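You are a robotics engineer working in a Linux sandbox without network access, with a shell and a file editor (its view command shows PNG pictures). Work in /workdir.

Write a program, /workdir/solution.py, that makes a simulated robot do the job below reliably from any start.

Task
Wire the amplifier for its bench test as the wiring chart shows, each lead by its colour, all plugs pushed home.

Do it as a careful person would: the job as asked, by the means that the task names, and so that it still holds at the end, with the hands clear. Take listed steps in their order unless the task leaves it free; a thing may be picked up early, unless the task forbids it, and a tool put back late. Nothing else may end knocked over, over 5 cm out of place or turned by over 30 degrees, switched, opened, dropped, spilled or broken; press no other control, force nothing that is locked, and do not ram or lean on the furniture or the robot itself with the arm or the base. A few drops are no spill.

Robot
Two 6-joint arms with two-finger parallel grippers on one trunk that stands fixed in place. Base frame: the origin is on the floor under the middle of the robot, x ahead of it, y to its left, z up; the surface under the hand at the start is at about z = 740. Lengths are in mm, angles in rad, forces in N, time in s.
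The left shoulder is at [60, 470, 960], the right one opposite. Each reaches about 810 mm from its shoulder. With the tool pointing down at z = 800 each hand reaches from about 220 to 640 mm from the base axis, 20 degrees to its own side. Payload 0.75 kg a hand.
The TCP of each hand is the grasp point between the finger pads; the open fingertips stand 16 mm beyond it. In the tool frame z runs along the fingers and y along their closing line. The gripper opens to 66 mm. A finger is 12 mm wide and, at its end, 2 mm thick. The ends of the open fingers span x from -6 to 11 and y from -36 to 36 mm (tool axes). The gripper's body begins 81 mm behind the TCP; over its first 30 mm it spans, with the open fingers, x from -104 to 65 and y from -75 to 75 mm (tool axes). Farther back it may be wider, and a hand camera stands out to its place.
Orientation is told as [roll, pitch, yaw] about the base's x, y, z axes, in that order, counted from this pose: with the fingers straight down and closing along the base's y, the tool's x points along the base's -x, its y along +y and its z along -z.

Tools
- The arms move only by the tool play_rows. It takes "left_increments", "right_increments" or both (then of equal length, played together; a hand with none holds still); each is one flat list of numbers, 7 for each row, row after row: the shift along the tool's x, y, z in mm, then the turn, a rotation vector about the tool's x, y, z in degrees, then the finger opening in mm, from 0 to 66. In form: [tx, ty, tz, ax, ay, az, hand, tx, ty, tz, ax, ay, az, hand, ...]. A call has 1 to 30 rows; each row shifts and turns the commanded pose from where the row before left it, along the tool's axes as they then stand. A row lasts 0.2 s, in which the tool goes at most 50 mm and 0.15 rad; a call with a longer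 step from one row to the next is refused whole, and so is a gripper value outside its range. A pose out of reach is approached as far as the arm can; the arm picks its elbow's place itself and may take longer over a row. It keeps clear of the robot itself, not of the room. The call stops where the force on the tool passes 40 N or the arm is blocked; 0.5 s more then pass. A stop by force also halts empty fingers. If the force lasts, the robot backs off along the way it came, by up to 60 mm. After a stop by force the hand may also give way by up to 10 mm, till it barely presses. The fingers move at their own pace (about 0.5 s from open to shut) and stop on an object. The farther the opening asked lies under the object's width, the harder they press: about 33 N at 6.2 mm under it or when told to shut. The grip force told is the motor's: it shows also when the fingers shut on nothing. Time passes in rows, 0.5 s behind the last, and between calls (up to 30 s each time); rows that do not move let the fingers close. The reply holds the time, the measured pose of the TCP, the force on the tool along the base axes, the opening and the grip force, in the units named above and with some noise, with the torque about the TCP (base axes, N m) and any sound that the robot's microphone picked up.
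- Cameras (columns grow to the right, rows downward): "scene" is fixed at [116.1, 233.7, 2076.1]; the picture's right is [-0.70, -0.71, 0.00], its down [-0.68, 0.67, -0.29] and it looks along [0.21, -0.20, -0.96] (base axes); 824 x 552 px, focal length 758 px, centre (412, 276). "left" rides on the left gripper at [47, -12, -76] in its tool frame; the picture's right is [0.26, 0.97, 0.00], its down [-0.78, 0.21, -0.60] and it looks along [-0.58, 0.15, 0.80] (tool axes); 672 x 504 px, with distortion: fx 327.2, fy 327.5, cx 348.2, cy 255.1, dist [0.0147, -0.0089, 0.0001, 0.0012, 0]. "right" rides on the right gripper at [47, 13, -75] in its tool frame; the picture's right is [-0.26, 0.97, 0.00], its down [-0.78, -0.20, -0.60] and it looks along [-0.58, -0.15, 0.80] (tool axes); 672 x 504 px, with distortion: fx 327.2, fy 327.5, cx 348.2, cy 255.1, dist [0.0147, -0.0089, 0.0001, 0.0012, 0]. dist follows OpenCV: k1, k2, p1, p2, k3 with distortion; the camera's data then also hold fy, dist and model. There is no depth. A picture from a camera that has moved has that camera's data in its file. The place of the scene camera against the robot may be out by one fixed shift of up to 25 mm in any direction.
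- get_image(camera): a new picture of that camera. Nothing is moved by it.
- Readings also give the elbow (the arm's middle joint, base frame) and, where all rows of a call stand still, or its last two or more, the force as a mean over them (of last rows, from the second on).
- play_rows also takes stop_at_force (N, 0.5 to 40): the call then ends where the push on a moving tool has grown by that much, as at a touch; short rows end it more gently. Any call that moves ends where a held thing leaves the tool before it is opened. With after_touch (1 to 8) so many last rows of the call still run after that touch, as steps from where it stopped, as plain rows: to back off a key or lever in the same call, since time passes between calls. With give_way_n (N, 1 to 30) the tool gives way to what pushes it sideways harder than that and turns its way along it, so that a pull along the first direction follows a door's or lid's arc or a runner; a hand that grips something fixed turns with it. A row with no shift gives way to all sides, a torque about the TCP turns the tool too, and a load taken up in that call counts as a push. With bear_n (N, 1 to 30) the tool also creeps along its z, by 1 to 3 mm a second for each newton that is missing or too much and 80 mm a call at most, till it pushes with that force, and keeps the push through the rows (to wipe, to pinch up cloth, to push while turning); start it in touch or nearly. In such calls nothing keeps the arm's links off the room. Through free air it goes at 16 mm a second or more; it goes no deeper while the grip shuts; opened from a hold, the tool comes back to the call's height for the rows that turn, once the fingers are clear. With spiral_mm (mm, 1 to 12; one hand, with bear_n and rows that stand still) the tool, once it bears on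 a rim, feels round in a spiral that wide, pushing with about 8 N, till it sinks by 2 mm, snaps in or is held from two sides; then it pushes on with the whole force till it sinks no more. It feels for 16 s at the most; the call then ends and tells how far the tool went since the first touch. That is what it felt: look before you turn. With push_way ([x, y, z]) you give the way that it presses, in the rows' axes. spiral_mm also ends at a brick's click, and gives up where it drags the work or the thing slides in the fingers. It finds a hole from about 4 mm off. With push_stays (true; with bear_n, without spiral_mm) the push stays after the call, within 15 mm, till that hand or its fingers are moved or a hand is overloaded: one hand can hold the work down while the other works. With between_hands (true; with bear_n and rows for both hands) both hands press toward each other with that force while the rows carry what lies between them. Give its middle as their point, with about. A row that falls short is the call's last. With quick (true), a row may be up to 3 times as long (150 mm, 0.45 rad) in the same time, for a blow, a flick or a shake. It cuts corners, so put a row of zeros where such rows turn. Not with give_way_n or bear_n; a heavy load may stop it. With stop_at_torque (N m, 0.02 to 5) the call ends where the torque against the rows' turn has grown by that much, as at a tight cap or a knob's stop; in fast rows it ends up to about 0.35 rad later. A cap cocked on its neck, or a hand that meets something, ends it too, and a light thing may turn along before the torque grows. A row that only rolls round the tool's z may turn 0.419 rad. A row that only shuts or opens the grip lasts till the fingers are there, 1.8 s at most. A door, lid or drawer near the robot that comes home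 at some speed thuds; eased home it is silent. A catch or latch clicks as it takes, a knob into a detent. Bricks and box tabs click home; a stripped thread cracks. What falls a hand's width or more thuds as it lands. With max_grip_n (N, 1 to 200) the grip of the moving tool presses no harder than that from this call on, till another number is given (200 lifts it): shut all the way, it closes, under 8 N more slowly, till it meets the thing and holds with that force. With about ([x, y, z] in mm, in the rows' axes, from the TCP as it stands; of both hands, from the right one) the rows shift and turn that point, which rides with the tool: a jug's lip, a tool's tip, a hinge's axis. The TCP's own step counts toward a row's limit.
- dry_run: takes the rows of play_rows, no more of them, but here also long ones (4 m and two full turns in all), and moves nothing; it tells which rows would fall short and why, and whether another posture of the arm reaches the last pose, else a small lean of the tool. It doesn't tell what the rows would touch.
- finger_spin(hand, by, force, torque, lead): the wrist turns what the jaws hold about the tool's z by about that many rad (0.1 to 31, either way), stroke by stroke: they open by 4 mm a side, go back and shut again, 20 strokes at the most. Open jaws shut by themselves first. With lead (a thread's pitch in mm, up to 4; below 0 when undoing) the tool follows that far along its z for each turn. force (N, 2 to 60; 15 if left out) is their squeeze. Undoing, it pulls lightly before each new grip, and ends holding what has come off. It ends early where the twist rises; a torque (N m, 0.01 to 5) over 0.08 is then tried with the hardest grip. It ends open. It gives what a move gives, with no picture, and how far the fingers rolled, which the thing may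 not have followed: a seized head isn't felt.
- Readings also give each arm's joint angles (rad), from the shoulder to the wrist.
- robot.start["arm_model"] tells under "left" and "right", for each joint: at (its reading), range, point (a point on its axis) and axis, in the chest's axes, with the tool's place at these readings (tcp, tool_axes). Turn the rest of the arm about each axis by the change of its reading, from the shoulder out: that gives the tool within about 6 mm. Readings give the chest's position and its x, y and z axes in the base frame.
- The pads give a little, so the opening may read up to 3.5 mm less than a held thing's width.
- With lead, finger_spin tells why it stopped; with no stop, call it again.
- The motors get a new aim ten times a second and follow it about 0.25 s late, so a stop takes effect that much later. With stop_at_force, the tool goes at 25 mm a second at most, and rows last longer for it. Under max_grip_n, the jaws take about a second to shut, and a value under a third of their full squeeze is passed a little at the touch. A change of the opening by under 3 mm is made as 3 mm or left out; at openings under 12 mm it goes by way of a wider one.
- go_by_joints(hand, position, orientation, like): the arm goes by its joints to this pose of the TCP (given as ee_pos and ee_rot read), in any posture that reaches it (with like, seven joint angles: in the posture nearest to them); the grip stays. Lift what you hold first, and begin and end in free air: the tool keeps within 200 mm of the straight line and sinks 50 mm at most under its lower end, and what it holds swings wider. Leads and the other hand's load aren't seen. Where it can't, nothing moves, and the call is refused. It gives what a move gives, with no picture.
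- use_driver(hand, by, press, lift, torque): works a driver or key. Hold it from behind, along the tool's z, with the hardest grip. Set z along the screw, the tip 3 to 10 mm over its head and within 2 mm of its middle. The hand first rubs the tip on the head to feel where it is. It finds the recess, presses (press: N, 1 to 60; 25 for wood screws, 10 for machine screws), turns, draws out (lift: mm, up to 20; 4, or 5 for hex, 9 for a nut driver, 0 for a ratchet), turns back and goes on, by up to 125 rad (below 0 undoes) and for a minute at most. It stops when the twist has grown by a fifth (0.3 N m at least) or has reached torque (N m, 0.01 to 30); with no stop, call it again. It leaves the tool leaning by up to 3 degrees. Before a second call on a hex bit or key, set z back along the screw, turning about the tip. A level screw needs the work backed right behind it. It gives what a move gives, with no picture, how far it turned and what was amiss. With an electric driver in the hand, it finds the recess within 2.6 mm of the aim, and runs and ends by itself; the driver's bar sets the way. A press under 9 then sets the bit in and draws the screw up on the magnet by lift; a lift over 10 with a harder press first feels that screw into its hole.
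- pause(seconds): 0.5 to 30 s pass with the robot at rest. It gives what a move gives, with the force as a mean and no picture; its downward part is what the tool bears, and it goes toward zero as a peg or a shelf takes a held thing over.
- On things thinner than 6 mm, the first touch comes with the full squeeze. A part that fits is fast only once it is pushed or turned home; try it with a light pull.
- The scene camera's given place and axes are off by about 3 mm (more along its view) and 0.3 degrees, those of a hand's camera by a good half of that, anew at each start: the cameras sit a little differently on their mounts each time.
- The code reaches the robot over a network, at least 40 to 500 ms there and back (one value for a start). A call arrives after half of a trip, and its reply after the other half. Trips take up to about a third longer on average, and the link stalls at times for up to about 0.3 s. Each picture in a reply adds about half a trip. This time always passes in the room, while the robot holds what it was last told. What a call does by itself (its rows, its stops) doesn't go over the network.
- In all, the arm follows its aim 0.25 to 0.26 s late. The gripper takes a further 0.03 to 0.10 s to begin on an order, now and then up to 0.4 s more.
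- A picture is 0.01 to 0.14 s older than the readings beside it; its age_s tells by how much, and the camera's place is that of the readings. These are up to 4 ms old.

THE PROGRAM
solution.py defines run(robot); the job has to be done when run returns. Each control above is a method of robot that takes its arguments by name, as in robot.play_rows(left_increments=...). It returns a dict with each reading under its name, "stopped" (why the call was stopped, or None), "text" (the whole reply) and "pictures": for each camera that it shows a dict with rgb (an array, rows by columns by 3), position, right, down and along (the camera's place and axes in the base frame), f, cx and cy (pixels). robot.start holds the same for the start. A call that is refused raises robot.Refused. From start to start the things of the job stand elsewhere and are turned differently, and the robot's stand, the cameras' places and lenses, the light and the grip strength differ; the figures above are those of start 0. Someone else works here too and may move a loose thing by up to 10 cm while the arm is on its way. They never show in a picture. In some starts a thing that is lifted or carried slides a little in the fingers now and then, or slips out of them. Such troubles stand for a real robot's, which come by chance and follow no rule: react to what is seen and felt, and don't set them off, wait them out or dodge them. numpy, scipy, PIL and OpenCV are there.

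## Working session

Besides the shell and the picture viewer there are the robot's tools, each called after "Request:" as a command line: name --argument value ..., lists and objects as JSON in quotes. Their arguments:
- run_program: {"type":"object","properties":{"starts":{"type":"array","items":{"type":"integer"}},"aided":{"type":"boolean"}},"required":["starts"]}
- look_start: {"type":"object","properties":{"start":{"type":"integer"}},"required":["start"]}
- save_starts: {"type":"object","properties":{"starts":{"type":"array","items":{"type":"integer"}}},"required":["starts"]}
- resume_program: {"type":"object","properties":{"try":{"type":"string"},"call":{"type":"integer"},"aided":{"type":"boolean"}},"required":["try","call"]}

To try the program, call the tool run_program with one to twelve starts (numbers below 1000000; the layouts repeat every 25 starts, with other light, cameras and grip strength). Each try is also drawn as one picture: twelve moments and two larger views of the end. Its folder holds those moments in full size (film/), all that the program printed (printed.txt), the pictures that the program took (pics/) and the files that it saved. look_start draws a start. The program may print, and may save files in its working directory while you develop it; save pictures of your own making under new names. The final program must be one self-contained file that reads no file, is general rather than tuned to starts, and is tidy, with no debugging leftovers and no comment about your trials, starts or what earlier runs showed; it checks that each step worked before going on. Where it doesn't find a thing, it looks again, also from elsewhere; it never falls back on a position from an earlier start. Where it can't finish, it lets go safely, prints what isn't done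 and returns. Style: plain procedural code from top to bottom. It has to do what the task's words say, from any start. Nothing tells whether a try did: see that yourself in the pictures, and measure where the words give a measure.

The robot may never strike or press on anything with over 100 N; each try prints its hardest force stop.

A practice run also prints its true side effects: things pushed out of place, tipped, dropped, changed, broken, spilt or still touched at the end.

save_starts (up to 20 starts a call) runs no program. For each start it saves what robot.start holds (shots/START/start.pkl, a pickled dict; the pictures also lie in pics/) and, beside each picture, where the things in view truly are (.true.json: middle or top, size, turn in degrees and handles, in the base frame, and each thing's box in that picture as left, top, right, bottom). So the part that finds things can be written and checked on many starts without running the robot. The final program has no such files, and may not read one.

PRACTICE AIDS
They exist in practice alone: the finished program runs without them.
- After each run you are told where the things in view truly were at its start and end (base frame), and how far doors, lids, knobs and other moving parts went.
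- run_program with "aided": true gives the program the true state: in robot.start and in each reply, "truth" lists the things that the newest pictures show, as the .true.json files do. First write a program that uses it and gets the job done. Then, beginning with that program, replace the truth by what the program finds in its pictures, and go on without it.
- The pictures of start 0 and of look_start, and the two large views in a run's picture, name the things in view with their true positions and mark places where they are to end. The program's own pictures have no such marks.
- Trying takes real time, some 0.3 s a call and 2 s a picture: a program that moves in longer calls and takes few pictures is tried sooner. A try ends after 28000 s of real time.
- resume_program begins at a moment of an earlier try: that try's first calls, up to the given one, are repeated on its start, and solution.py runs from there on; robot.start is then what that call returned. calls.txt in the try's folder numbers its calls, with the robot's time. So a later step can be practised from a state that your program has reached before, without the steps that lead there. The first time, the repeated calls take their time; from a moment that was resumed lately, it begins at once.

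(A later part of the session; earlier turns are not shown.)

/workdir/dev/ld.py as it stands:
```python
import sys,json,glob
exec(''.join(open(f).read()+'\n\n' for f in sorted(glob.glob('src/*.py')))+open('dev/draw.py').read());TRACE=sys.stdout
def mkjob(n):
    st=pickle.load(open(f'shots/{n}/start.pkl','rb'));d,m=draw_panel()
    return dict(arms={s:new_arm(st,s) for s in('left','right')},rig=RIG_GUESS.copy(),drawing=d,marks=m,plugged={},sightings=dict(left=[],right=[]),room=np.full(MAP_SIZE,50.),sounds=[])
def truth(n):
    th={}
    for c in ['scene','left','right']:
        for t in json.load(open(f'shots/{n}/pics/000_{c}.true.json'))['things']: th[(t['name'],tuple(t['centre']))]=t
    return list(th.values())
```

```bash
cd /workdir && cat src/a_head.py src/d_move.py
```

```text
"""Wire the amplifier for its bench test.

The lettering on the boxes tells where the rig stands and how far each arm's readings are off.
Each plug is then found on the table, gripped by its body, measured in the fingers and pushed
into its socket till it snaps. Lengths are in mm and angles in rad, unless degrees are named.
"""
import itertools
import re

import cv2
import numpy as np
from scipy.optimize import least_squares
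from scipy.spatial.transform import Rotation
import pickle, time, os  # DEV
np.set_printoptions(precision=1, suppress=True, linewidth=220)  # DEV
LOG = []  # DEV
def say(*a): print(*a, file=TRACE, flush=True)  # DEV
TRACE = open("trace.txt", "w")  # DEV

# The wiring chart: each lead's two sockets.
WIRING = {
    "red": ("tester A", "CH1"),
    "blue": ("tester B", "CH3"),
    "yellow": ("tester REF", "REF"),
    "green": ("trigger OUT", "TRIG"),
    "black": ("battery OUT", "DC"),
}
COLOURS = {socket: colour for colour, sockets in WIRING.items() for socket in sockets}

# The rig's frame lies amid the amplifier's sockets: x into the fronts, y to the left, z up.
TABLE = 740.0
SOCKET_HEIGHT = 38.0
SOCKETS = {  # y, diameter of the hole
    "tester A": (320, 4.4), "tester B": (270, 4.4), "tester REF": (220, 4.4),
    "CH1": (130, 4.4), "CH2": (78, 4.4), "CH3": (26, 4.4), "REF": (-26, 4.4),
    "TRIG": (-78, 7.0), "DC": (-130, 6.0), "trigger OUT": (-230, 7.0), "battery OUT": (-335, 6.0),
}
BOXES = [  # y, half width, z of the top, grey of the front
    (270, 85, 54, 65), (0, 165, 70, 170), (-230, 45, 54, 110), (-335, 40, 54, 50),
]
TITLES = [  # text, y, z, size of the type
    ("SIGNAL TESTER", 270, 41.4, 16.6), ("AMPLIFIER", 0, 54.1, 22.7),
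    ("TRIGGER", -230, 44, 11.1), ("UNIT", -230, 32, 11.1),
    ("BATTERY", -335, 44, 11.0), ("UNIT", -335, 32, 11.1),
]
LETTERING = TITLES + [(name.split()[-1], y, 17.1, 12.5) for name, (y, _) in SOCKETS.items()]
LETTER_WIDTHS = {"ABCDHNRU": 72, "EPSY": 67, "FLT": 61, "GO": 78, "I ": 28, "M": 83, "123": 56}
PANEL_SCALE = 3  # pixels per mm in the drawing of the fronts
PANEL_CORNER = (380, 90)  # y and z of that drawing's first pixel

# A plug's frame lies where its pin leaves its body, with x along the pin.
BODY, BOOT = 32.0, 10.0
PLUGS = {  # half width of the body, how square it is, pin length, pin radius
    "red": (6.35, 3.6, 14.0, 1.9), "blue": (6.35, 3.6, 14.0, 1.9), "yellow": (6.35, 3.6, 14.0, 1.9),
    "green": (7.32, 3.6, 30.0, 3.2), "black": (6.27, 4.4, 9.5, 2.75),
}
HELD_DOUBT = (3, 0.7, 2, 10, 3, 1.5)  # of a plug's pose in the fingers: mm and degrees

MAP_CORNER, MAP_SIZE = (170, -540), (420, 940)  # the part of the table that is mapped

# The hand, in the tool's frame.
OPEN = 66.0
FINGER = [  # sections: z, x from and to, y from and to (beyond half the opening)
    (16, -1, 8, 0, 2), (-38, -20, 17.5, 4, 25), (-50, -24, 27, 5, 27), (-62, -28, 29, 6, 28),
    (-81, -22, 22, 6, 28),
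]
HAND_BLOCKS = [  # lowest and highest corners of the rail, the two cameras and the wrist
    ((-38, -75, -115), (32, 75, -81)), ((-112, -22, -145), (-40, 22, -81)),
    ((32, -26, -97), (65, 26, -68)), ((-36, -36, -230), (36, 36, -115)),
]
HAND_EXTREMES = [(0, y, z) for y in (-75, 75) for z in (-81, -115)] + [(65, 0, -97), (-112, 0, -100), (0, 0, -220)]
TRUNK_LIMIT = 177.0  # the robot lets those points come no nearer to its trunk than this x

# The arms' joints, counted as in link_frames.
JOINT_AXES = (2, 1, 1, 2, 1, 2)
JOINT_LOW = np.array([-1.9, -0.6, 0.42, -2.9, 0.25, -2.9])
JOINT_HIGH = np.array([1.9, 1.33, 2.7, 2.9, 2.05, 2.9])
STIFFNESS = np.array([190, 330, 385, 70, 140, 20]) * 1000.0  # N mm per rad
DEAD_BAND = np.array([1.5, 3, 4, 1.5, 1.5, 1.5]) / 1000  # a joint isn't turned back for less
LAG_GAINS = np.array([0.8, 1, 1, 0.6, 0.6, 0.6])
SAG_SHARE = np.array([0.75, 0.5, 0.75, 0.75, 0.75, 0.75])  # of a miss; the rest is put down to friction
# How far an arm may be off: joint offsets, sag, shift and turn of its camera on the mount.
ARM_DOUBT = np.array([0.03, 0.02, 0.02, 0.05, 0.05, 0.05] + [0.008] * 4 + [1.5] * 3 + [0.004] * 3)
RIG_GUESS = np.array([530.0, -110.0, TABLE + SOCKET_HEIGHT, 0.0])
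RIG_DOUBT = np.array([80.0, 150.0, 1.0, 0.15])

# Places to look from: x, y, z, yaw and tilt of the tool in degrees.
PANEL_VIEWS = {
    "left": [(330, 60, 950, 0, 42), (370, 200, 920, 0, 40), (370, 90, 900, -45, 28),
             (350, -40, 900, -10, 35), (420, 150, 850, -5, 25), (370, 40, 890, 30, 25)],
    "right": [(330, -130, 950, 0, 42), (370, -330, 920, 0, 40), (370, -210, 900, 45, 25),
              (350, -10, 900, 10, 35), (420, -280, 850, 5, 25), (370, -170, 890, -30, 25)],
}
TABLE_VIEWS = [
    ("right", (250, -240, 980, 0, 8)), ("right", (350, -240, 980, 0, 15)), ("right", (320, -100, 960, 0, 12)),
    ("left", (250, 40, 980, 0, 8)), ("left", (350, 40, 980, 0, 15)),
]
SIDE_VIEWS = [
    ("left", (370, 60, 960, -90, 10)), ("right", (370, -240, 960, 90, 10)),
    ("left", (370, 260, 960, -90, 10)), ("right", (370, -440, 960, 90, 10)),
]
# The same in a socket's frame.
SOCKET_VIEWS = [(-35, 0, 110, 0, -5), (-65, 0, 95, 0, 25), (-75, 50, 95, -35, 25), (-75, -50, 95, 35, 25)]
PARKED = (290, 400, 1000)

HOVER = 55.0  # how far back along the fingers the hand waits before a grip
AWKWARD = 3.0  # the cost of a grip above which the plug is better laid down elsewhere first
CORD_REACH = 400.0  # how far a plug may be taken from its lead's other end
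TUG = 30.0  # N; more than the joints' friction shows in free air
PROBES = [(0, 0), (0, 2), (0, -2), (2, 0), (-2, 0)]  # where a pin tries for its hole: y, z
ROUNDS, TRIES = 4, 7  # over all sockets, and for each socket in a round


class Setback(Exception):
    """A step didn't work out."""


# ---------------------------------------------------------------- poses and kinematics

def shift(x, y, z):
    T = np.eye(4)
    T[:3, 3] = x, y, z
    return T


def turn(axis, angle):
    """The turn about the x, y or z axis (0, 1, 2) for one angle or an array of them."""
    i, j = (axis + 1) % 3, (axis + 2) % 3
    T = np.zeros(np.shape(angle) + (4, 4))
    T[..., 3, 3] = T[..., axis, axis] = 1
    T[..., i, i] = T[..., j, j] = np.cos(angle)
    T[..., j, i] = np.sin(angle)
    T[..., i, j] = -np.sin(angle)
    return T


def twist(step):
    """The pose made of a shift and a rotation vector."""
    T = shift(*step[:3])
    T[:3, :3] = cv2.Rodrigues(np.array(step[3:], float))[0]
    return T


def untwist(T):
    return np.r_[T[:3, 3], Rotation.from_matrix(T[:3, :3]).as_rotvec()]


def inverse(T):
    return np.linalg.inv(T)


def place(T, points):
    return np.asarray(points, float) @ T[:3, :3].T + T[:3, 3]


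def heading(T):
    return np.arctan2(T[1, 0], T[0, 0])


def lean(tilt, roll=0.0):
    """The tool pointing down, then forward by tilt and to the left by roll (degrees)."""
    return turn(0, np.radians(roll)) @ turn(1, np.pi - np.radians(tilt))


def link_frames(arm, q):
    """The frames of the six joints and of the tool, for one posture or an array of them."""
    frames, T = [], shift(*arm["shoulder"])
    for axis, angle, length in zip(JOINT_AXES, np.moveaxis(q, -1, 0), arm["lengths"]):
        frames.append(T @ turn(axis, angle))
        T = frames[-1] @ shift(0, 0, length)
    return frames + [T]


def forward(arm, q):
    return link_frames(arm, q)[-1]


def levers(arm, q):
    """How the TCP moves with each joint."""
    *frames, tool = link_frames(arm, q)
    return np.stack([np.cross(F[..., :3, axis], tool[..., :3, 3] - F[..., :3, 3])
                     for F, axis in zip(frames, JOINT_AXES)], -2)


def posture(arm, T):
    """The joint angles for a tool pose; out of reach, the elbow comes out straight."""
    _, upper, fore, _, _, hand = arm["lengths"]
    x, y, z = T[:3, 3] - hand * T[:3, 2] - arm["shoulder"]
    cosine = (x * x + y * y + z * z - upper ** 2 - fore ** 2) / (2 * upper * fore)
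    bend = np.arccos(np.clip(cosine, -1, 1))
    slope = np.arctan2(np.hypot(x, y), z)
    slope -= np.arctan2(fore * np.sin(bend), upper + fore * np.cos(bend))
    W = (turn(2, np.arctan2(y, x)) @ turn(1, slope + bend)).T @ T
    return np.array([np.arctan2(y, x), slope, bend, np.arctan2(W[1, 2], W[0, 2]),
                     np.arccos(np.clip(W[2, 2], -1, 1)), np.arctan2(W[2, 1], -W[2, 0])])


def joint_errors(arm, q, errors):
    """True angles minus their readings: fixed offsets, and sag under the arm's weight."""
    return errors[:6] + levers(arm, q)[..., 2] / 400 * np.r_[0, errors[6:10], 0]


def true_tool(arm, q=None, errors=None):
    q = arm["q"] if q is None else q
    errors = arm["errors"] if errors is None else errors
    return forward(arm, q + joint_errors(arm, q, errors))


def readings_for(arm, T):
    """The joint readings at which the tool truly is at T."""
    q = posture(arm, T)
    return q - joint_errors(arm, q - arm["errors"][:6], arm["errors"])


def read_tool(reply, side):
    T = shift(*reply[side + "_ee_pos"])
    T[:3, :3] = Rotation.from_euler("xyz", reply[side + "_ee_rot"]).as_matrix()
    return T @ lean(0)


def new_arm(start, side):
    model, picture = start["arm_model"][side], start["pictures"][side]
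    points = np.array(model["point"])
    shoulder, elbow, wrist = points[[1, 3, 5]]
    upper, fore, hand = np.linalg.norm(np.diff([shoulder, elbow, wrist, model["tcp"]], axis=0), axis=1)
    camera = shift(*picture["position"])
    axes = np.transpose([picture["right"], picture["down"], picture["along"]])
    camera[:3, :3] = Rotation.from_matrix(axes).as_matrix()
    tool = read_tool(start, side)
    arm = {
        "side": side, "outward": 1 if side == "left" else -1,
        "shoulder": shoulder + start["chest position"], "lengths": (0, upper, fore, 0, 0, hand),
        "mount": inverse(tool) @ camera, "errors": np.zeros(len(ARM_DOUBT)),
        "lens": (picture["f"], picture.get("fy", picture["f"]), picture["cx"], picture["cy"]),
        "distortion": np.array(picture.get("dist", np.zeros(5)), float),
        "sag": np.array([0, -22, -6, 0, 0, 0]) / 1000, "friction": np.array([3, 17, 7, 2, 3, 2]) / 1000,
        "way": np.ones(6), "lag doubt": 1.0, "aim": tool, "opening": OPEN, "gap": start[side + "_finger_gap"],
        "held": None, "taken at": None, "parked": False, "adrift": True, "caught": False,
        "fingertips": {-1: [], 1: []},
    }
    arm["q"] = posture(arm, tool)
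    return arm


# ---------------------------------------------------------------- moving

def take_reply(job, arm, reply):
    """Note a reply's readings and sounds. A stop leaves both arms aiming at where they are."""
    listen(job, reply)
    for side, each in job["arms"].items():
        tool = read_tool(reply, side)
        each.update(q=posture(each, tool), gap=reply[side + "_finger_gap"], force=reply[side + "_contact_force"])
        if reply["stopped"]:
            each.update(aim=tool, adrift=True)
    job["calls"] = job.get("calls", 0) + 1; job["reply"] = reply  # DEV
    say(f"     c{job['calls']} {arm['side'][0]} t={reply['clock']:.0f}", true_tool(arm)[:3, 3], "q", np.round(arm["q"] * 100).astype(int), "lag", np.round((posture(arm, arm["aim"]) - arm["q"]) * 1e3).astype(int), "F", reply[arm["side"] + "_contact_force"], "gap", arm["gap"], reply.get("heard") or "", reply["stopped"] or "")  # DEV
    if reply["stopped"]:
        arm["caught"] = True
        raise Setback(reply["stopped"])


def play(job, arm, aims):
    """Lead the commanded pose through these poses."""
    rows = []
    for aim in aims:
        start, move = arm["aim"], untwist(inverse(arm["aim"]) @ aim)
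        count = int(max(np.linalg.norm(move[:3]) / 48, np.linalg.norm(move[3:]) / 0.145)) + 1
        for k in range(1, count + 1):
            step = untwist(inverse(arm["aim"]) @ start @ twist(move * k / count))
            rows.append([*step[:3], *np.degrees(step[3:]), arm["opening"]])
            arm["aim"] = arm["aim"] @ twist(step)
    for first in range(0, len(rows), 30):
        increments = {arm["side"] + "_increments": np.ravel(rows[first:first + 30]).tolist()}
        take_reply(job, arm, job["robot"].play_rows(**increments))


def drive(job, arm, postures, push=None):
    """Take the arm through these readings, and push with a force if one is given.

    Each joint's aim leads by what friction and weight hold it back, which is learnt on the way.
    """
    load = 0 if push is None else levers(arm, arm["q"]) @ push / STIFFNESS
    start, last, aims = true_tool(arm), arm["q"], []
    for q in postures:
        ahead = (q - last) * arm["way"]
        arm["way"] = np.where(ahead < -DEAD_BAND, -arm["way"], arm["way"])
        moving = (ahead > 0) | (ahead < -DEAD_BAND)
        last = np.where(moving, q, last)
        aims.append(forward(arm, q + arm["sag"] + arm["way"] * arm["friction"] + load))
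    arm["parked"] = False
    play(job, arm, aims + aims[-1:])
    if push is None:
        arm["adrift"] |= abs(postures[-1] - arm["q"]).max() > 0.04
        arm["lag doubt"] += np.linalg.norm(true_tool(arm)[:3, 3] - start[:3, 3]) / 40
        arm["lag doubt"] = max(arm["lag doubt"] / (1 + arm["lag doubt"]), 0.3)
        miss = np.clip(postures[-1] - arm["q"], -0.012, 0.012) * moving * LAG_GAINS * arm["lag doubt"]
        arm["sag"] = arm["sag"] + miss * SAG_SHARE
        arm["friction"] = np.maximum(arm["friction"] + miss * (1 - SAG_SHARE) * arm["way"], 0)
    say("        miss", np.round((postures[-1] - arm["q"]) * 1e3, 1), (arm["way"] * (1 + moving)).astype(int), "sag", arm["sag"] * 1e3, "fr", arm["friction"] * 1e3)  # DEV


def set_fingers(job, arm, opening):
    arm["opening"] = float(opening)
    play(job, arm, [arm["aim"]] * 3)


def pin_down_aim(job, arm):
    """Command the present pose outright, so that the commanded pose is known again."""
    if arm["adrift"]:
        arm["aim"] = forward(arm, arm["q"] + arm["sag"])
        angles = Rotation.from_matrix((arm["aim"] @ lean(0))[:3, :3]).as_euler("xyz")
        take_reply(job, arm, job["robot"].go_by_joints(
            hand=arm["side"], position=arm["aim"][:3, 3].tolist(), orientation=angles.tolist()))
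        arm["adrift"] = False


def straight(arm, start, goal, step):
    """The readings along the straight way between two tool poses."""
    move = untwist(inverse(start) @ goal)
    count = int(max(np.linalg.norm(move[:3]), 300 * np.linalg.norm(move[3:])) / step) + 1
    return np.array([readings_for(arm, start @ twist(move * k / count)) for k in range(1, count + 1)])


def swing(arm, start, goal, step):
    """The readings between two tool poses as all joints turn evenly."""
    ends = readings_for(arm, start), readings_for(arm, goal)
    count = int((abs(ends[1] - ends[0]) * [650, 650, 450, 300, 300, 300]).max() / step) + 1
    return np.linspace(*ends, count + 1)[1:]


def glide(job, arm, *goals, step=19.0):
    stations = [true_tool(arm), *goals]
    drive(job, arm, np.vstack([straight(arm, *leg, step) for leg in zip(stations, stations[1:])]))


def hand_points(opening):
    """Points along the edges of the hand's parts, in the tool's frame."""
    blocks = [np.array(list(itertools.product(*zip(*block)))) for block in HAND_BLOCKS]
    parts = np.array(finger_parts(opening) + blocks)
    ends = np.array([(a, a | bit) for a in range(8) for bit in (1, 2, 4) if not a & bit])
    return np.linspace(parts[:, ends[:, 0]], parts[:, ends[:, 1]], 7).reshape(-1, 3)


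def clearance(job, points):
    """How far the nearest of these points is from the boxes, the chart and the plugs in the sockets."""
    blocks = [((0, y - half, -60), (200, y + half, top)) for y, half, top, _ in BOXES]
    blocks += [((-11, -400, -60), (200, 380, 8 - SOCKET_HEIGHT)), ((120, -400, -60), (300, 380, 280))]
    blocks += [((-50, SOCKETS[name][0] - 8, -8), (0, SOCKETS[name][0] + 8, 8)) for name in job["plugged"]]
    local = place(inverse(rig_frame(job["rig"])), points)
    return min(np.maximum(np.subtract(low, local), local - high).max(1).min() for low, high in blocks)


def is_free(job, arm, path):
    """Whether the hand and its load stay well clear along a path, the more so away from its ends."""
    if (path < JOINT_LOW - 0.1).any() or (path > JOINT_HIGH + 0.1).any():
        return False
    if abs(np.diff(path, axis=0, prepend=[arm["q"]])).max() > 0.3:
        return False
    points = hand_points(max(arm["gap"], arm["opening"]))
    if arm["held"]:
        points = np.vstack([points, *plug_shape(arm["held"]["pose"], arm["held"]["colour"])])
    tools = true_tool(arm, np.vstack([arm["q"], path]))
    room = np.array([min(clearance(job, p), p[:, 2].min() - table_level(job) - 15)
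                     for p in (place(T, points) for T in tools)])
    wanted = [room[end] - 2 + 0.15 * np.linalg.norm(tools[:, :3, 3] - tools[end, :3, 3], axis=1) for end in (0, -1)]
    return (room > np.minimum(np.minimum(*wanted), 25)).all()


def travel(job, arm, goal):
    """Bring the tool to a pose through free air, with the other arm out of the way."""
    for other in job["arms"].values():
        if other is not arm:
            park(job, other)
    go_to(job, arm, goal)


def go_to(job, arm, goal):
    pin_down_aim(job, arm)
    drive(job, arm, free_way(job, arm, goal))
    if np.linalg.norm(arm["force"]) > TUG:
        arm["caught"] = True
        raise Setback("a cord holds the hand back")


def free_way(job, arm, goal):
    start = true_tool(arm)
    rise = [shift(-25, 0, np.clip(TABLE + 130 - T[2, 3], 0, 60)) @ T for T in (start, goal)]
    between = (start[1, 3] + goal[1, 3]) / 2
    hub = shift(330, between, TABLE + 170) @ turn(2, -0.7 * arm["outward"]) @ lean(20)
    for vias in ([], rise[1:], rise[:1], rise, [hub], [rise[0], hub, rise[1]]):
        stations = [start, *vias, goal]
        for way in (straight, swing):
            path = np.vstack([way(arm, *leg, 28 if arm["held"] else 38) for leg in zip(stations, stations[1:])])
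            if is_free(job, arm, path):
                say("   way", len(vias), way.__name__, len(path))  # DEV
                return path
    raise Setback("there is no free way")


def park(job, arm):
    if not arm["parked"]:
        x, y, z = PARKED
        go_to(job, arm, viewpoint(x, y * arm["outward"], z, -20 * arm["outward"], 10))
        arm["parked"] = True


def viewpoint(x, y, z, yaw, tilt):
    return shift(x, y, z) @ turn(2, np.radians(yaw)) @ lean(tilt)
```

```bash
cd /workdir && cat src/e_plan.py; cat dev/t30.py dev/t31.py; diff bak/c_plug_pre_exp.py src/c_plug.py
```

```text
# ---------------------------------------------------------------- choosing grips

def new_grip(colour, tilt, along, roll=0, flip=0, height=1.0):
    """A grip: degrees of tilt and roll against the plug, mm behind its front, mm of air under the fingers."""
    opening = 2 * PLUGS[colour][0] + (11 if roll == 0 else 8)
    return {"tilt": tilt, "along": along, "roll": roll, "flip": flip, "height": height, "opening": opening}


def grip_pose(T, colour, grip):
    """The tool's pose for a grip on a lying plug."""
    spot = place(T, [-grip["along"], 0, 0])
    pitch = np.degrees(np.arcsin(T[2, 0])) * (-1) ** grip["flip"]
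    tool = shift(*spot) @ turn(2, heading(T) + grip["flip"] * np.pi) @ lean(grip["tilt"] + pitch, grip["roll"])
    tool = tool @ shift(-(FINGER[0][1] + FINGER[0][2]) / 2, 0, -FINGER[0][0])
    tips = [(x, y, FINGER[0][0]) for x in FINGER[0][1:3] for y in np.array([-1, 1]) * (grip["opening"] / 2 + 2)]
    floor = spot[2] - PLUGS[colour][0] + grip["height"]
    return tool @ shift(0, 0, (floor - place(tool, tips)[:, 2].min()) / tool[2, 2])


def strain(job, arm, T, opening):
    """How awkward it is to come to a tool pose along the fingers; endless where that can't be done."""
    q = np.array([readings_for(arm, T), readings_for(arm, T @ shift(0, 0, -HOVER))])
    margins = np.minimum(q - JOINT_LOW, JOINT_HIGH - q).min(0)
    if margins.min() < 0:
        return np.inf
    nearest = min(place(tool, HAND_EXTREMES)[:, 0].min() for tool in forward(arm, q))
    room = min(clearance(job, place(T, hand_points(opening))), nearest - TRUNK_LIMIT)
    return np.inf if room < 2 else np.exp(-margins / 0.2).sum() + 3 * np.exp(-room / 4)


def crowding(job, plug, colour, grip):
    """How much lies where the fingers come down and close, going by all sightings of the plug."""
    sides = np.linspace(PLUGS[colour][0] + 1.5, grip["opening"] / 2 + 3, 4)
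    room = list(itertools.product(np.linspace(-2, 9, 4), np.r_[sides, -sides], (15, 11, 7, 3)))
    hits = []
    for seen in plug:
        points, eye = place(grip_pose(seen["pose"], colour, grip), room), seen["view"]["camera"][:3, 3]
        behind = eye + (points - eye) * (table_level(job) - eye[2]) / (points[:, 2:] - eye[2])
        on_table = place(inverse(rig_frame(job["rig"])), behind)[:, 0] < -3
        hits.append(np.where(on_table, sample(seen["around"], project(seen["view"], points), np.nan), np.nan))
    share = np.mean((np.nansum(hits, 0) / np.maximum(np.isfinite(hits).sum(0), 1)) ** 2)
    return 6 * (1 - np.exp(-share / 0.15))


def mistrust(job, T, grip):
    """The cost of trying again where grips have failed, the more so with a grip like theirs."""
    cost, scales = 0, {"tilt": 25, "along": 6, "roll": 15, "flip": 1, "height": 3}
    for spot, failed in job["failed grips"]:
        if np.linalg.norm(middle(T) - spot) < 20:
            cost += 1 + 2.5 * np.exp(-sum(((grip[key] - failed[key]) / size) ** 2 for key, size in scales.items()))
    return cost


def best_roll(job, arm, held, socket):
    """The strain of putting a held plug into a socket, and the roll about the pin at which it is least."""
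    home = socket_frame(job, socket)
    return min((strain(job, arm, home @ turn(0, roll) @ inverse(held), 24) + 1.3 * roll ** 2, roll)
               for roll in np.radians(np.arange(-40, 41, 10)))


def push_costs(job, socket, alongs):
    """The arms, tilts and places along the plug with which a socket can be plugged, the easiest first."""
    colour, pushes = COLOURS[socket], []
    for arm, tilt, along in itertools.product(job["arms"].values(), (15, 20, 25, 30, 35), alongs):
        held = inverse(grip_pose(np.eye(4), colour, new_grip(colour, tilt, along)))
        cost = best_roll(job, arm, held, socket)[0] + ((tilt - 22) / 30) ** 2 + ((along - 16.5) / 8) ** 2
        if cost < np.inf:
            pushes.append((cost, arm, tilt, along))
    return sorted(pushes, key=lambda push: push[0])


def plan_direct(job, plug, colour, pushes):
    """The best grip that takes a plug from where it lies into its socket."""
    T, best = plug[-1]["pose"], {"cost": np.inf}
    for (cost, arm, tilt, along), roll in itertools.product(pushes, (0, -10, 10)):
        grip = new_grip(colour, tilt, along, roll)
        cost += (roll / 12) ** 2 + mistrust(job, T, grip)
        if cost < best["cost"]:
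            cost += strain(job, arm, grip_pose(T, colour, grip), grip["opening"])
        if cost < best["cost"]:
            cost += crowding(job, plug, colour, grip)
        if cost < best["cost"]:
            best = {"cost": cost, "arm": arm, "plug": plug, "grip": grip, "spot": None}
    return best


def relay_picks(job, plug, colour):
    """The best grips that merely lift a plug."""
    T, options, picks = plug[-1]["pose"], [], []
    for tilt, along, roll, flip, height in itertools.product(
            range(-10, 41, 10), (16, 8, 25), (0, -12, 12, -20, 20, -26, 26, -32, 32), (0, 1), (1.0, 4.5)):
        grip = new_grip(colour, tilt, along, roll, flip, height)
        cost = (tilt / 60) ** 2 + ((along - 16) / 14) ** 2 + (roll / 25) ** 2 + 0.3 * flip + (height > 1)
        options.append((cost + mistrust(job, T, grip), grip))
    for cost, grip in sorted(options, key=lambda option: option[0]):
        if len(picks) >= 10 and cost > picks[9][0]:
            break
        for arm in job["arms"].values():
            total = cost + strain(job, arm, grip_pose(T, colour, grip), grip["opening"])
            if total < np.inf:
                picks.append((total + crowding(job, plug, colour, grip), arm, grip))
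        picks.sort(key=lambda pick: pick[0])
    return picks[:10]


def clutter(job, T):
    """How ill a spot on the table suits for laying down a plug."""
    room = on_map(job["room"], place(T, [(x, 0, 0) for x in range(-48, 33, 8)]))
    near_rig = np.exp(place(inverse(rig_frame(job["rig"])), middle(T))[0] / 15 + 6)
    near_snags = sum(3 * np.exp(-np.linalg.norm((middle(T) - snag)[:2]) / 80) for snag in job["snags"])
    return 3 * np.exp(-room[2:7].min() / 8) + np.exp(-room.min() / 5) + near_rig + near_snags


def relay_spots(job, T, colour):
    """Places to lay a plug down, the best first: cost, pose, and the pose if its cord turns it half back."""
    ends = [socket_frame(job, socket)[:3, 3] for socket in WIRING[colour] if socket in job["plugged"]]
    centred, spots = shift(*-middle(T)[:2], 0) @ T, []
    for x, y, angle in itertools.product(range(270, 451, 30), range(-390, 241, 30), range(-120, 121, 30)):
        laid, sprung = (shift(x, y, 0) @ turn(2, np.radians(part)) @ centred for part in (angle, angle / 2))
        distance = np.linalg.norm(middle(laid) - middle(T))
        if 25 < distance < 300 and all(np.linalg.norm(middle(laid) - end) < CORD_REACH for end in ends):
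            spots.append((distance / 200 + (angle / 70) ** 2 + clutter(job, laid), laid, sprung))
    return sorted(spots, key=lambda spot: spot[0])


def plan_relay(job, plug, colour, pushes):
    """The best way to lay a plug down elsewhere, so that it can be gripped for its socket."""
    def regrip_cost(T):
        grips = [(cost, arm, new_grip(colour, tilt, along)) for cost, arm, tilt, along in pushes if along == 16]
        return min((cost + strain(job, arm, grip_pose(T, colour, grip), grip["opening"])
                    for cost, arm, grip in grips), default=np.inf)

    picks, best = relay_picks(job, plug, colour), {"cost": np.inf}
    for cost, laid, sprung in relay_spots(job, plug[-1]["pose"], colour)[:300]:
        if not picks or not pushes or cost + picks[0][0] + pushes[0][0] > best["cost"]:
            break
        cost += regrip_cost(laid)
        if cost + picks[0][0] < best["cost"]:
            cost += np.clip(regrip_cost(sprung) - AWKWARD + 1, 0, 1.5)
        for pick_cost, arm, grip in picks:
            if cost + pick_cost < best["cost"]:
                total = cost + pick_cost + strain(job, arm, grip_pose(laid, colour, grip), grip["opening"])
                if total < best["cost"]:
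                    best = {"cost": total, "arm": arm, "plug": plug, "grip": grip, "spot": laid}
    return best


def choose_plan(job, plugs, socket, pushes):
    """Which of these plugs to take and how; with a spot, it is only to be laid down there."""
    colour = COLOURS[socket]
    plan = min((plan_direct(job, plug, colour, pushes) for plug in plugs), key=lambda plan: plan["cost"])
    say("== direct", colour, socket, "%.2f" % plan["cost"], "arm" in plan and (plan["arm"]["side"], plan["grip"], "crowd %.2f" % crowding(job, plan["plug"], colour, plan["grip"])))  # DEV
    if plan["cost"] > AWKWARD + job["relays"].count(socket):
        relay = min((plan_relay(job, plug, colour, pushes) for plug in plugs), key=lambda plan: plan["cost"])
        say("== relay %.2f" % relay["cost"], "arm" in relay and (relay["arm"]["side"], relay["grip"], np.r_[middle(relay["spot"]), np.degrees(heading(relay["spot"]))], "crowd %.2f" % crowding(job, relay["plug"], colour, relay["grip"])))  # DEV
        plan = relay if relay["cost"] < plan["cost"] + AWKWARD else plan
    if plan["cost"] == np.inf:
        raise Setback(f"the {colour} plug can't be reached")
    return plan


def socket_order(job):
    """The sockets, lead by lead, in an order in which plugs and cords hang over the fewest loose plugs."""
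    def hidden(sockets, colour, reach):
        sides = [SOCKETS[socket][0] for socket in sockets]
        x, y, _ = place(inverse(rig_frame(job["rig"])), np.reshape(job["last seen"][colour], (-1, 3))).T
        aside = np.maximum(min(sides) - y, y - max(sides)).clip(0)
        return np.sum(np.exp(-(aside / 55) ** 2) / (1 + np.exp(-6 * (x / reach + 1))))

    def hindrance(first, later):
        return hidden(WIRING[first], later, 200) + 8 * sum(hidden([socket], later, 65) for socket in WIRING[first])

    costs = {pair: hindrance(*pair) for pair in itertools.permutations(WIRING, 2)}
    colours = min(itertools.permutations(WIRING), key=lambda order: sum(map(costs.get, itertools.combinations(order, 2))))
    return [socket for colour in colours
            for socket in sorted(WIRING[colour], key=lambda socket: round(hidden([socket], colour, 100), 1))]
# benchmark for the detector: python3 dev/t30.py name colour  (variant through env) -> v/bench_name.pkl
exec(open('dev/rv.py').read().split("if __name__")[0])
from multiprocessing import Pool
cv2.setNumThreads(1)
def do(d):
    run=os.path.basename(d);job,G=load(run);cols={};out={}
    for l in open(d+'/trace.txt'):
        if l.startswith('   PIC'): cur=int(l.split()[1])
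        if l.startswith('   found'): cols.setdefault(cur,[]).append(l.split()[1])
    for i,e in enumerate(G):
        t=e['tag'] or ''
        C=cols.get(i,[]) if t=='scan' else [t[6:]] if t.startswith('hover') else []
        C=[c for c in C if c in sys.argv[2].split(',')]
        if not C or (i>100 and not (run=='019_start32' and t!='scan' and i<188)): continue
        v=view_of(job,e)
        for c in C:
            job['dbg']=[];t0=time.time();P=find_plugs(job,v,c);info={id(T):(s,a) for _,T,s,a in job['dbg']}
            out[run,i,c,t[:4]]=[(T,*info[id(T)]) for T in P],time.time()-t0
    return out
if __name__=='__main__':
    runs=sorted(sum((glob.glob(f'runs/{p}*') for p in (sys.argv[3:] or ['014','015','019'])),[]))
    R={}
    with Pool(2) as p:
        for o in p.imap_unordered(do,runs): R.update(o)
    pickle.dump(R,open(f'v/bench_{sys.argv[1]}.pkl','wb'))
# compare benches: truth = any variant's detection with agreement > 0.85, or the clump
exec(open('dev/rv.py').read().split("if __name__")[0])
B={n:pickle.load(open(f'v/bench_{n}.pkl','rb')) for n in sys.argv[1:] if n!='-v'}
keys=sorted(set.intersection(*[set(b) for b in B.values()]))
def clump(T): return min(abs(middle(T)[0]-x) for x in(345,328.5))<3.5 and abs(middle(T)[1]+240)<13 and abs(np.degrees(heading(T))-81)<6
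for n,b in B.items():
    hit=tot=odd=ch=cw=cn=0;L=[]
    for k in keys:
        P=[p[0] for p in b[k][0]]
        if k[0]=='019_start32' and k[1]>=66 and k[2]=='black':
            cn+=1;ch+=any(map(clump,P));cw+=not all(map(clump,P));continue
        tr=[]
        for T,s,a in sorted((p for o in B.values() for p in o[k][0]),key=lambda p:-p[2]):
            if a>0.8 and middle(T)[0]>200 and all(np.linalg.norm(middle(T)-middle(U))>10 for U in tr): tr.append(T)
        for U in tr:
            tot+=1;ok=any(apart(T,U)<8 for T in P);hit+=ok
            if not ok: L.append(('miss',k,middle(U).round()))
        for T,s,a in b[k][0]:
            if not any(apart(T,U)<8 for U in tr): odd+=1;L.append(('odd',k,middle(T).round(),round(np.degrees(heading(T))),'%.2f %.2f'%(s,a)))
    print(n,'recall',hit,'/',tot,'odd',odd,'| clump',ch,'/',cn,'wrong',cw,'time %.2f'%np.mean([b[k][1] for k in keys]))
if '-v' in sys.argv:
    for l in L: print(*l)
38c38
<             size = int(48 * view["arm"]["lens"][0] / (view["camera"][2, 3] - TABLE))
---
>             size = int(float(os.environ.get("K", 48)) * view["arm"]["lens"][0] / (view["camera"][2, 3] - TABLE))
41a42,43
>             limit = np.clip(0.64 * ground, 0.42 * view["light"], 0.75 * view["light"])
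>             view["graded"] = view[colour][1] * np.clip(float(os.environ.get("G0", 1)) + (1 - view["grey"] / limit) * float(os.environ.get("G1", 0)), 0, 1)
209a212,213
>     if colour == "black":
>         cover = np.where(seen, np.maximum(sample(view["graded"], pixels), 0.7 * crossed), 0.4).astype(np.float32)
223c227
<         if score < 0.5:
---
>         if score < float(os.environ.get("GATE", 0.5)):
```

```bash
cd /workdir && export OMP_NUM_THREADS=1 && (G0=0.5 G1=2.5 python3 dev/t30.py g5 black; GATE=0.4 python3 dev/t30.py k48gate black; G0=0.5 G1=2.5 GATE=0.4 python3 dev/t30.py g5gate black) 2>&1 | tail -5; python3 dev/t31.py k30 k48 k48g g5 k48gate g5gate
```

```text
k30 recall 420 / 433 odd 25 | clump 22 / 59 wrong 3 time 0.39
k48 recall 420 / 433 odd 25 | clump 41 / 59 wrong 3 time 0.44
k48g recall 429 / 433 odd 26 | clump 37 / 59 wrong 10 time 0.43
g5 recall 427 / 433 odd 26 | clump 37 / 59 wrong 6 time 0.42
k48gate recall 425 / 433 odd 26 | clump 41 / 59 wrong 3 time 0.49
g5gate recall 431 / 433 odd 28 | clump 42 / 59 wrong 6 time 0.48
```

```bash
cd /workdir && cat dev/tr.sh; grep -n "row 11\|setback" runs/019_start30/trace.txt | head; 
```

```text
#!/bin/bash
grep -v "^     c\|^        pin\|^        miss\|   way\|tips\|marks\|not registered" /workdir/runs/$1/trace.txt | cut -c1-190 | sed 's/array//g'
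742:     c212 l t=398 [440.1 135.4 856.8] q [-75  65 149  15  70 -49] lag [0 0 0 0 0 0] F [-5.0, -1.7, -2.3] gap 11.9  stopped in row 11 (left hand): the force on the tool passed its limit at 40 N (the readings are from after the stop); the commanded pose is now the measured one
743:!! setback stopped in row 11 (left hand): the force on the tool passed its limit at 40 N (the readings are from after the stop); the commanded pose is now the measured one
```

```bash
cd /workdir && sed -n 715,790p runs/019_start30/trace.txt | cut -c1-230
```

```text
     c204 l t=383 [448.1  39.1 812.7] q [-79  95 110 -15  80  37] lag [  4  -7 -14  -8  -6  12] F [-9.5, 9.9, 2.1] gap 23.9  
        miss [-2.3  4.2 -4.5 -2.9 -1.7  5.6] [ 2  2 -2 -2 -2  2] sag [  1.3 -20.6  -7.   -0.9  -1.3   3.6] fr [ 3.4 13.2  6.3  5.5  4.3  5.8]
   PIC 47 hover red
   hover [ 0.3 -0.8 -0.3  2.6  0.8 -0.1]
   crowding 0.00 more 0.00
     c205 l t=385 [450.6  29.5 790.5] q [-80 102 103 -14  80  37] lag [ -1  -8 -15   3   5  -4] F [-9.5, 10.9, 1.4] gap 23.9  
        miss [ 0.7 -0.8 -1.3 -1.8  1.5 -1.8] [-2  2 -2  2  2 -2] sag [  1.6 -20.8  -7.5  -1.4  -0.8   3.2] fr [ 3.3 12.9  6.5  5.4  4.4  5.9]
     c206 l t=386 [452.5  24.4 776.4] q [-81 106 101 -15  79  37] lag [ -1  -8 -18   0   1  -2] F [-9.0, 10.8, 3.6] gap 23.9  
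        miss [ 0.5  0.1 -4.   6.7  6.6  1.1] [-2  2 -2 -2 -2 -2] sag [  1.7 -20.8  -9.    0.1   0.6   3.4] fr [ 3.3 13.   7.   4.9  3.9  5.8]
   off [-0.  -1.   0.8]
   PIC 48 near red
   near [-0.5  0.4  0.   0.7  0.2  0.3] agree 0.95 [456.3  20.1 747.8] [-1.3  0.9]
     c207 l t=388 [454.7  22.6 770. ] q [-81 109  98 -13  80  36] lag [  0 -10  -9   0  -1   2] F [-5.7, 5.8, 3.3] gap 23.9  
        miss [ 1.8 -2.6  6.9 -5.5 -5.3  4.5] [-2  2 -2  2  2 -2] sag [  2.1 -21.3  -7.   -0.9  -0.3   4.2] fr [ 3.2 12.4  6.3  4.5  3.6  5.6]
     c208 l t=389 [455.   20.9 763.3] q [-81 111  97 -14  79  36] lag [  1 -12  -9  -8  -7   5] F [-8.9, 10.2, 3.4] gap 23.9  
        miss [ 1.9 -3.1  4.5 -2.4 -3.3 -4.7] [-1  2 -2 -2 -2  2] sag [  2.1 -21.9  -5.7  -1.3  -0.9   3.5] fr [ 3.2 11.9  5.9  4.7  3.8  5.3]
     c209 l t=390 [455.8  19.4 761.1] q [-81 111  97 -14  78  36] lag [  0  -7 -15   0   2   0] F [-10.0, 11.3, 3.1] gap 23.9  
        miss [ 0.7  2.6 -3.6  5.6  6.9  1.5] [-1  2 -2 -2 -2 -2] sag [  2.1 -21.5  -6.6  -0.5   0.1   3.7] fr [ 3.2 12.3  6.2  4.4  3.5  5.2]
   off [-1.1 -0.8 -0.5]
     c210 l t=392 [455.8  19.1 761. ] q [-81 111  96 -14  78  36] lag [  0  -9 -13   1   1   0] F [-11.3, 10.3, 2.1] gap 11.9  
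   crossed
     c211 l t=395 [428.5  71.1 811.1] q [-78  85 128 -15  74  41] lag [  6 -49   7   0   1  -5] F [9.1, -11.0, -5.6] gap 11.9  
        miss [  1.1 -15.5   7.8  -3.7  -2.1  -2.9] [ 2 -2  2  2  2 -2] sag [  2.6 -25.6  -2.5  -1.7  -0.6   2.8] fr [ 3.3 16.4  7.5  4.   3.3  5.5]
   PIC 49 held tester A
   held [ 1.2 -0.5 -0.2  6.1 -1.4 -0.8] agree 0.66 first 0.66
   roll 0.0 0.5098326846014516
   way 1 straight 14
     c212 l t=398 [440.1 135.4 856.8] q [-75  65 149  15  70 -49] lag [0 0 0 0 0 0] F [-5.0, -1.7, -2.3] gap 11.9  stopped in row 11 (left hand): the force on the tool passed its limit at 40 N (the readings are from after the stop
!! setback stopped in row 11 (left hand): the force on the tool passed its limit at 40 N (the readings are from after the stop); the commanded pose is now the measured one
     c213 l t=399 [438.8 132.7 857.4] q [-75  65 149  15  70 -49] lag [  7 -26  -1   2   1  -2] F [5.2, -7.9, -2.4] gap 11.9  
   way 0 straight 8
     c214 l t=402 [447.2  37.3 814.4] q [-80  96 108 -14  83  36] lag [ -3  -6 -19  -5   5   4] F [-10.3, 11.0, 1.0] gap 11.9  
        miss [-2.6  3.7 -8.7  0.3  2.4 -4.4] [-2  2 -2 -2  2  2] sag [  1.4 -24.2  -7.5  -1.6   0.2   1.2] fr [ 3.7 17.8  9.2  4.   3.5  5. ]
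     c215 l t=403 [452.   25.1 784.1] q [-81 105 101 -15  80  36] lag [ -3  -6 -17   0  -4  -5] F [-9.5, 10.2, 3.1] gap 11.9  
        miss [-0.4  0.6 -0.1  5.5 -1.  -1.1] [-2  2 -2 -2 -2 -2] sag [  1.2 -24.   -7.6  -0.   -0.    0.9] fr [ 3.8 18.   9.2  3.5  3.6  5.2]
     c216 l t=404 [454.4  21.9 770.5] q [-81 109  98 -14  79  36] lag [ -2  -5 -18   1  -5  -2] F [-10.2, 10.2, 3.0] gap 11.9  
        miss [ 0.1  0.7 -1.2 -2.4 -1.   1.9] [-2  2 -2  2 -2 -2] sag [  1.3 -23.9  -8.   -0.6  -0.3   1.4] fr [ 3.8 18.2  9.4  3.3  3.7  5. ]
     c217 l t=406 [455.3  18.6 763.9] q [-81 111  96 -14  79  35] lag [  0  -9 -12  -7  -7   1] F [-9.7, 11.4, 4.0] gap 11.9  
        miss [ 2.1 -3.6  5.7 -3.5 -3.4  4.8] [-2  2 -2 -2 -2 -1] sag [  1.8 -24.6  -6.3  -1.2  -0.9   1.4] fr [ 3.6 17.5  8.8  3.5  3.9  5. ]
   off [-0.5 -0.7  0.7]
     c218 l t=408 [455.3  18.5 763.9] q [-81 111  96 -14  79  35] lag [  0  -8 -14  -6  -4   0] F [0.0, -0.1, 0.0] gap 21.8  
     c219 l t=409 [447.4  36.9 811. ] q [-80  96 107 -15  83  36] lag [  0 -49  -1  10   6  -2] F [10.4, -10.8, -4.2] gap 21.8  
        miss [-5.5 -6.8 -3.5  7.7  2.7 -7.9] [ 2 -2  2  2  2  2] sag [ -0.3 -26.7  -7.9   1.   -0.1  -0.9] fr [ 2.9 19.6  8.2  4.3  4.2  4.3]
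   way 0 straight 9
     c220 l t=413 [249.9  39.6 983.2] q [-120   56  115   11  142 -120] lag [ -4 -40 -15   0   5  -4] F [0.6, 1.7, -5.7] gap 66.1  
        miss [-1.1  6.   1.5  3.8  0.9  1. ] [-2 -2 -2 -2  2 -2] sag [ -0.9 -24.1  -6.9   2.5   0.2  -0.5] fr [ 3.1 17.   7.9  3.8  4.3  4.1]
   PIC 50 scan
   tips [array([241.1, 148.9]), array([457.1, 203.5])] [array([240.9, 148.7]), array([456.8, 203.2])]
   marks 9 good 9 median 0.29 rig [ 559.2 -112.2  779.2   -0.3] [-0.7 -0.1  0.   1.1 -2.1 -2.   0.  -0.1 -0.1  0. ] [-0.5  1.   1.4]
   found red [array([522.7,  37.8, 746.4, -79.3]), array([444.8,  33.5, 746.4, -64.1])]
== direct red tester A 2.75 ('left', {'tilt': 20, 'along': 20, 'roll': 10, 'flip': 0, 'height': 1.0, 'opening': 20.7}, 'crowd 0.00')
   way 0 straight 12
     c221 l t=417 [505.6  60.  811.4] q [-70 102  98 -13  81  80] lag [  3  -4 -21  -4   4   9] F [-12.1, 9.5, 1.1] gap 20.9  
        miss [ 1.3  3.1 -6.  -3.  -0.   5.3] [ 2  2 -2 -2  2  2] sag [ -0.2 -22.7 -11.    1.2   0.2   1.7] fr [ 3.3 18.3  9.2  4.2  4.3  4.8]
   PIC 51 hover red
   hover [ 0.4 -1.   1.2  6.   0.7  0.1]
   crowding 0.00 more 0.00
     c222 l t=419 [510.9  50.9 792.6] q [-71 109  91 -11  81  78] lag [ -1  -5 -20   0   8  -3] F [-12.6, 12.2, 1.1] gap 20.9  
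        miss [ 2.2 -0.7 -0.1 -5.7  3.6  0.1] [-2  2 -2  2  2 -2] sag [  0.6 -22.9 -11.   -0.3   1.1   1.7] fr [ 3.  18.1  9.3  3.7  4.6  4.8]
     c223 l t=420 [513.9  46.3 778.7] q [-72 113  88 -12  80  78] lag [ -2  -4 -24   1   3  -4] F [-10.2, 9.2, 3.8] gap 20.9  
        miss [ 0.6  0.6 -3.4  5.   6.8 -1.3] [-1  2 -2 -2 -2 -2] sag [  0.6 -22.8 -12.3   0.8   2.6   1.4] fr [ 3.  18.3  9.7  3.3  4.1  4.9]
   off [-0.7 -0.6  0.4]
   PIC 52 near red
   near [-0.3 -0.3  0.  -1.2 -0.1 -0.2] agree 1.00 [521.5  37.4 747.8] [-0.8  1.1]
     c224 l t=422 [515.8  43.9 772.2] q [-72 115  85 -12  80  78] lag [ -1  -4 -20  -3   0   9] F [-11.5, 10.1, 2.7] gap 20.9  
        miss [ 1.7  0.   1.8 -0.7  1.4  3.1] [-1  2 -2 -1 -1  2] sag [  0.6 -22.8 -11.7   0.8   2.6   2. ] fr [ 3.  18.3  9.5  3.3  4.1  5.1]
     c225 l t=423 [516.5  42.6 766.7] q [-72 117  84 -12  79  78] lag [ -1  -1 -26  -3   3  10] F [-11.8, 10.5, 3.4] gap 20.9  
        miss [ 1.8  3.3 -4.4 -0.4  4.4  2.7] [-1  2 -2 -2 -1  2] sag [  0.6 -22.2 -12.9   0.8   2.6   2.4] fr [ 3.  18.9  9.9  3.3  4.1  5.3]
     c226 l t=425 [516.9  40.8 762.6] q [-72 119  82 -13  80  79] lag [ -1  -3 -21   4   4   1] F [-13.9, 11.1, 2.3] gap 20.9  
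        miss [ 1.3 -0.   1.8  6.7 -2.7 -7.1] [-1  2 -2 -2  2  2] sag [  0.6 -22.2 -12.5   1.7   2.3   1.4] fr [ 3.  18.9  9.7  3.   4.   4.9]
   off [-1.3 -1.2 -0.3]
     c227 l t=426 [517.7  40.6 762.5] q [-72 119  82 -12  81  79] lag [ -1  -8 -12  -2  -2   3] F [-12.7, 10.8, 3.7] gap 12.1  
     c228 l t=428 [505.8  60.4 809.6] q [-70 103  96 -13  84  80] lag [  0 -50   4   3  -6  -6] F [9.7, -9.8, -4.6] gap 12.2  
        miss [ -3.9  -8.6   6.7   4.5 -12.3 -12. ] [ 2 -2  2 -1  2  1] sag [ -0.9 -24.9  -9.3   1.7  -1.1   1.4] fr [ 2.6 21.5 10.8  3.   2.8  4.9]
   PIC 53 held tester A
   held [ 0.3 -0.2  0.6 -1.  -1.  -0.6] agree 1.00 first 1.00
```

```bash
cd /workdir && python3 dev/t31.py k48 k48g g5 k48gate g5gate -v | tail -32; cat dev/rv.py
```

```text
k48gate recall 424 / 431 odd 27 | clump 41 / 59 wrong 3 time 0.49
g5gate recall 430 / 431 odd 29 | clump 42 / 59 wrong 6 time 0.48
odd ('014_start15', 13, 'black', 'scan') [ 393. -118.  745.] 57 0.52 0.77
odd ('014_start15', 32, 'black', 'scan') [ 394. -119.  745.] 56 0.58 0.75
odd ('014_start4', 57, 'black', 'hove') [ 334. -309.  745.] 68 0.72 0.77
odd ('014_start4', 58, 'black', 'hove') [ 334. -309.  746.] 69 0.77 0.67
odd ('014_start4', 62, 'black', 'hove') [ 335. -309.  745.] 68 0.72 0.75
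odd ('014_start6', 69, 'black', 'hove') [ 344. -335.  746.] 123 0.59 0.70
odd ('014_start6', 70, 'black', 'hove') [ 344. -335.  745.] 123 0.60 0.72
odd ('014_start7', 14, 'black', 'scan') [ 345. -236.  747.] 81 0.59 0.71
odd ('014_start9', 13, 'black', 'scan') [ 348. -288.  748.] 54 0.57 0.77
odd ('014_start9', 37, 'black', 'hove') [ 318. -265.  746.] 53 0.70 0.73
odd ('014_start9', 38, 'black', 'hove') [ 318. -265.  747.] 53 0.73 0.78
odd ('015_start15', 13, 'black', 'scan') [ 394. -118.  745.] 57 0.46 0.78
odd ('015_start17', 75, 'black', 'hove') [ 387. -305.  744.] 128 0.57 0.64
odd ('015_start17', 79, 'black', 'hove') [ 385. -307.  744.] 102 0.65 0.65
odd ('015_start19', 57, 'black', 'hove') [ 328. -301.  746.] 119 0.74 0.71
odd ('015_start21', 14, 'black', 'scan') [ 448. -215.  747.] 92 0.54 0.76
odd ('015_start23', 33, 'black', 'hove') [214. -75. 743.] 121 0.47 0.77
odd ('015_start24', 13, 'black', 'scan') [ 391. -158.  744.] 71 0.73 0.65
odd ('015_start27', 61, 'black', 'scan') [ 173. -165.  747.] 90 0.58 0.72
odd ('015_start27', 61, 'black', 'scan') [ 173. -119.  746.] 90 0.51 0.75
odd ('015_start27', 62, 'black', 'hove') [ 259. -152.  746.] 101 0.73 0.79
odd ('015_start27', 66, 'black', 'scan') [ 173. -132.  747.] -90 0.61 0.77
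odd ('015_start27', 66, 'black', 'scan') [ 174. -179.  747.] -90 0.60 0.63
odd ('015_start27', 67, 'black', 'hove') [ 175. -164.  750.] -90 0.65 0.73
odd ('019_start30', 65, 'black', 'hove') [ 371. -308.  746.] 87 0.65 0.61
miss ('019_start31', 68, 'black', 'scan') [ 344. -335.  746.]
odd ('019_start31', 69, 'black', 'scan') [ 376. -316.  746.] 123 0.52 0.80
odd ('019_start31', 70, 'black', 'hove') [ 343. -334.  747.] 123 0.56 0.79
odd ('019_start31', 72, 'black', 'scan') [ 372. -308.  748.] 123 0.44 0.78
odd ('019_start32', 15, 'black', 'scan') [ 346. -236.  747.] 81 0.57 0.75
exec(open('dev/ld.py').read())
import copy
def load(run):
    d=glob.glob(f'runs/{run}*')[0] if not os.path.isdir(f'runs/{run}') else f'runs/{run}';L=pickle.load(open(d+'/log.pkl','rb'));job=L['job'];job['drawing']=draw_panel()[0];job['sought in vain']=int(os.environ.get('VAIN',0))
    files=[f for f in sorted(glob.glob(d+'/pics/*.png'),key=lambda f:int(os.path.basename(f).split('_')[0])) if not os.path.basename(f).startswith('000_')]
    if len(files)!=len(L['log']): print('files',len(files),len(L['log']))
    for e,f in zip(L['log'],files): e['file']=f
    return job,L['log']
def view_of(job,e):
    a=dict(job['arms'][e['side']]);a.update(q=e['q'],gap=e['gap'],errors=e['errors'],held=e['held']);job['rig']=e['rig'];job['plugged']=e.get('plugged',set())
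    return new_view(a,np.ascontiguousarray(cv2.imread(e['file'])[...,::-1]))
if __name__=='__main__' and len(sys.argv)>2 and sys.argv[0].endswith('rv.py'):
    job,G=load(sys.argv[1]);sel=sys.argv[2];ims=[];w=int(sys.argv[3]) if len(sys.argv)>3 else 200
    idx=[int(i) for i in sel.split(',')] if sel[0].isdigit() else [i for i,e in enumerate(G) if (e['tag'] or '').startswith(tuple(sel.split(',')))]
    for i in idx[:24]:
        e=G[i];v=view_of(job,e);fit=e.get('fit') or (e['held'] and (e['held']['colour'],true_tool(v['arm'])@e['held']['pose']))
        if fit and w: im=zoom(v,fit[1],fit[0],w,400/w,False)
        else:
            im=v['rgb'].copy()
            for c,T in ([fit] if fit else [])+e.get('fits',[]): overlay(v,T,c,im)
            im=im[::-1,::-1]
            if w: im=cv2.resize(im,(400,400))
        ims.append(label(im,f"{i} {e['side'][0]} {e['tag']}"))
    sheet(ims,min(len(ims),4 if w else 3),1 if w or len(ims)<3 else .9)
```

```bash
cd /workdir && python3 dev/rv.py 019_start30 46,47,48,49,50,51 0
```

```text
(no output)
```

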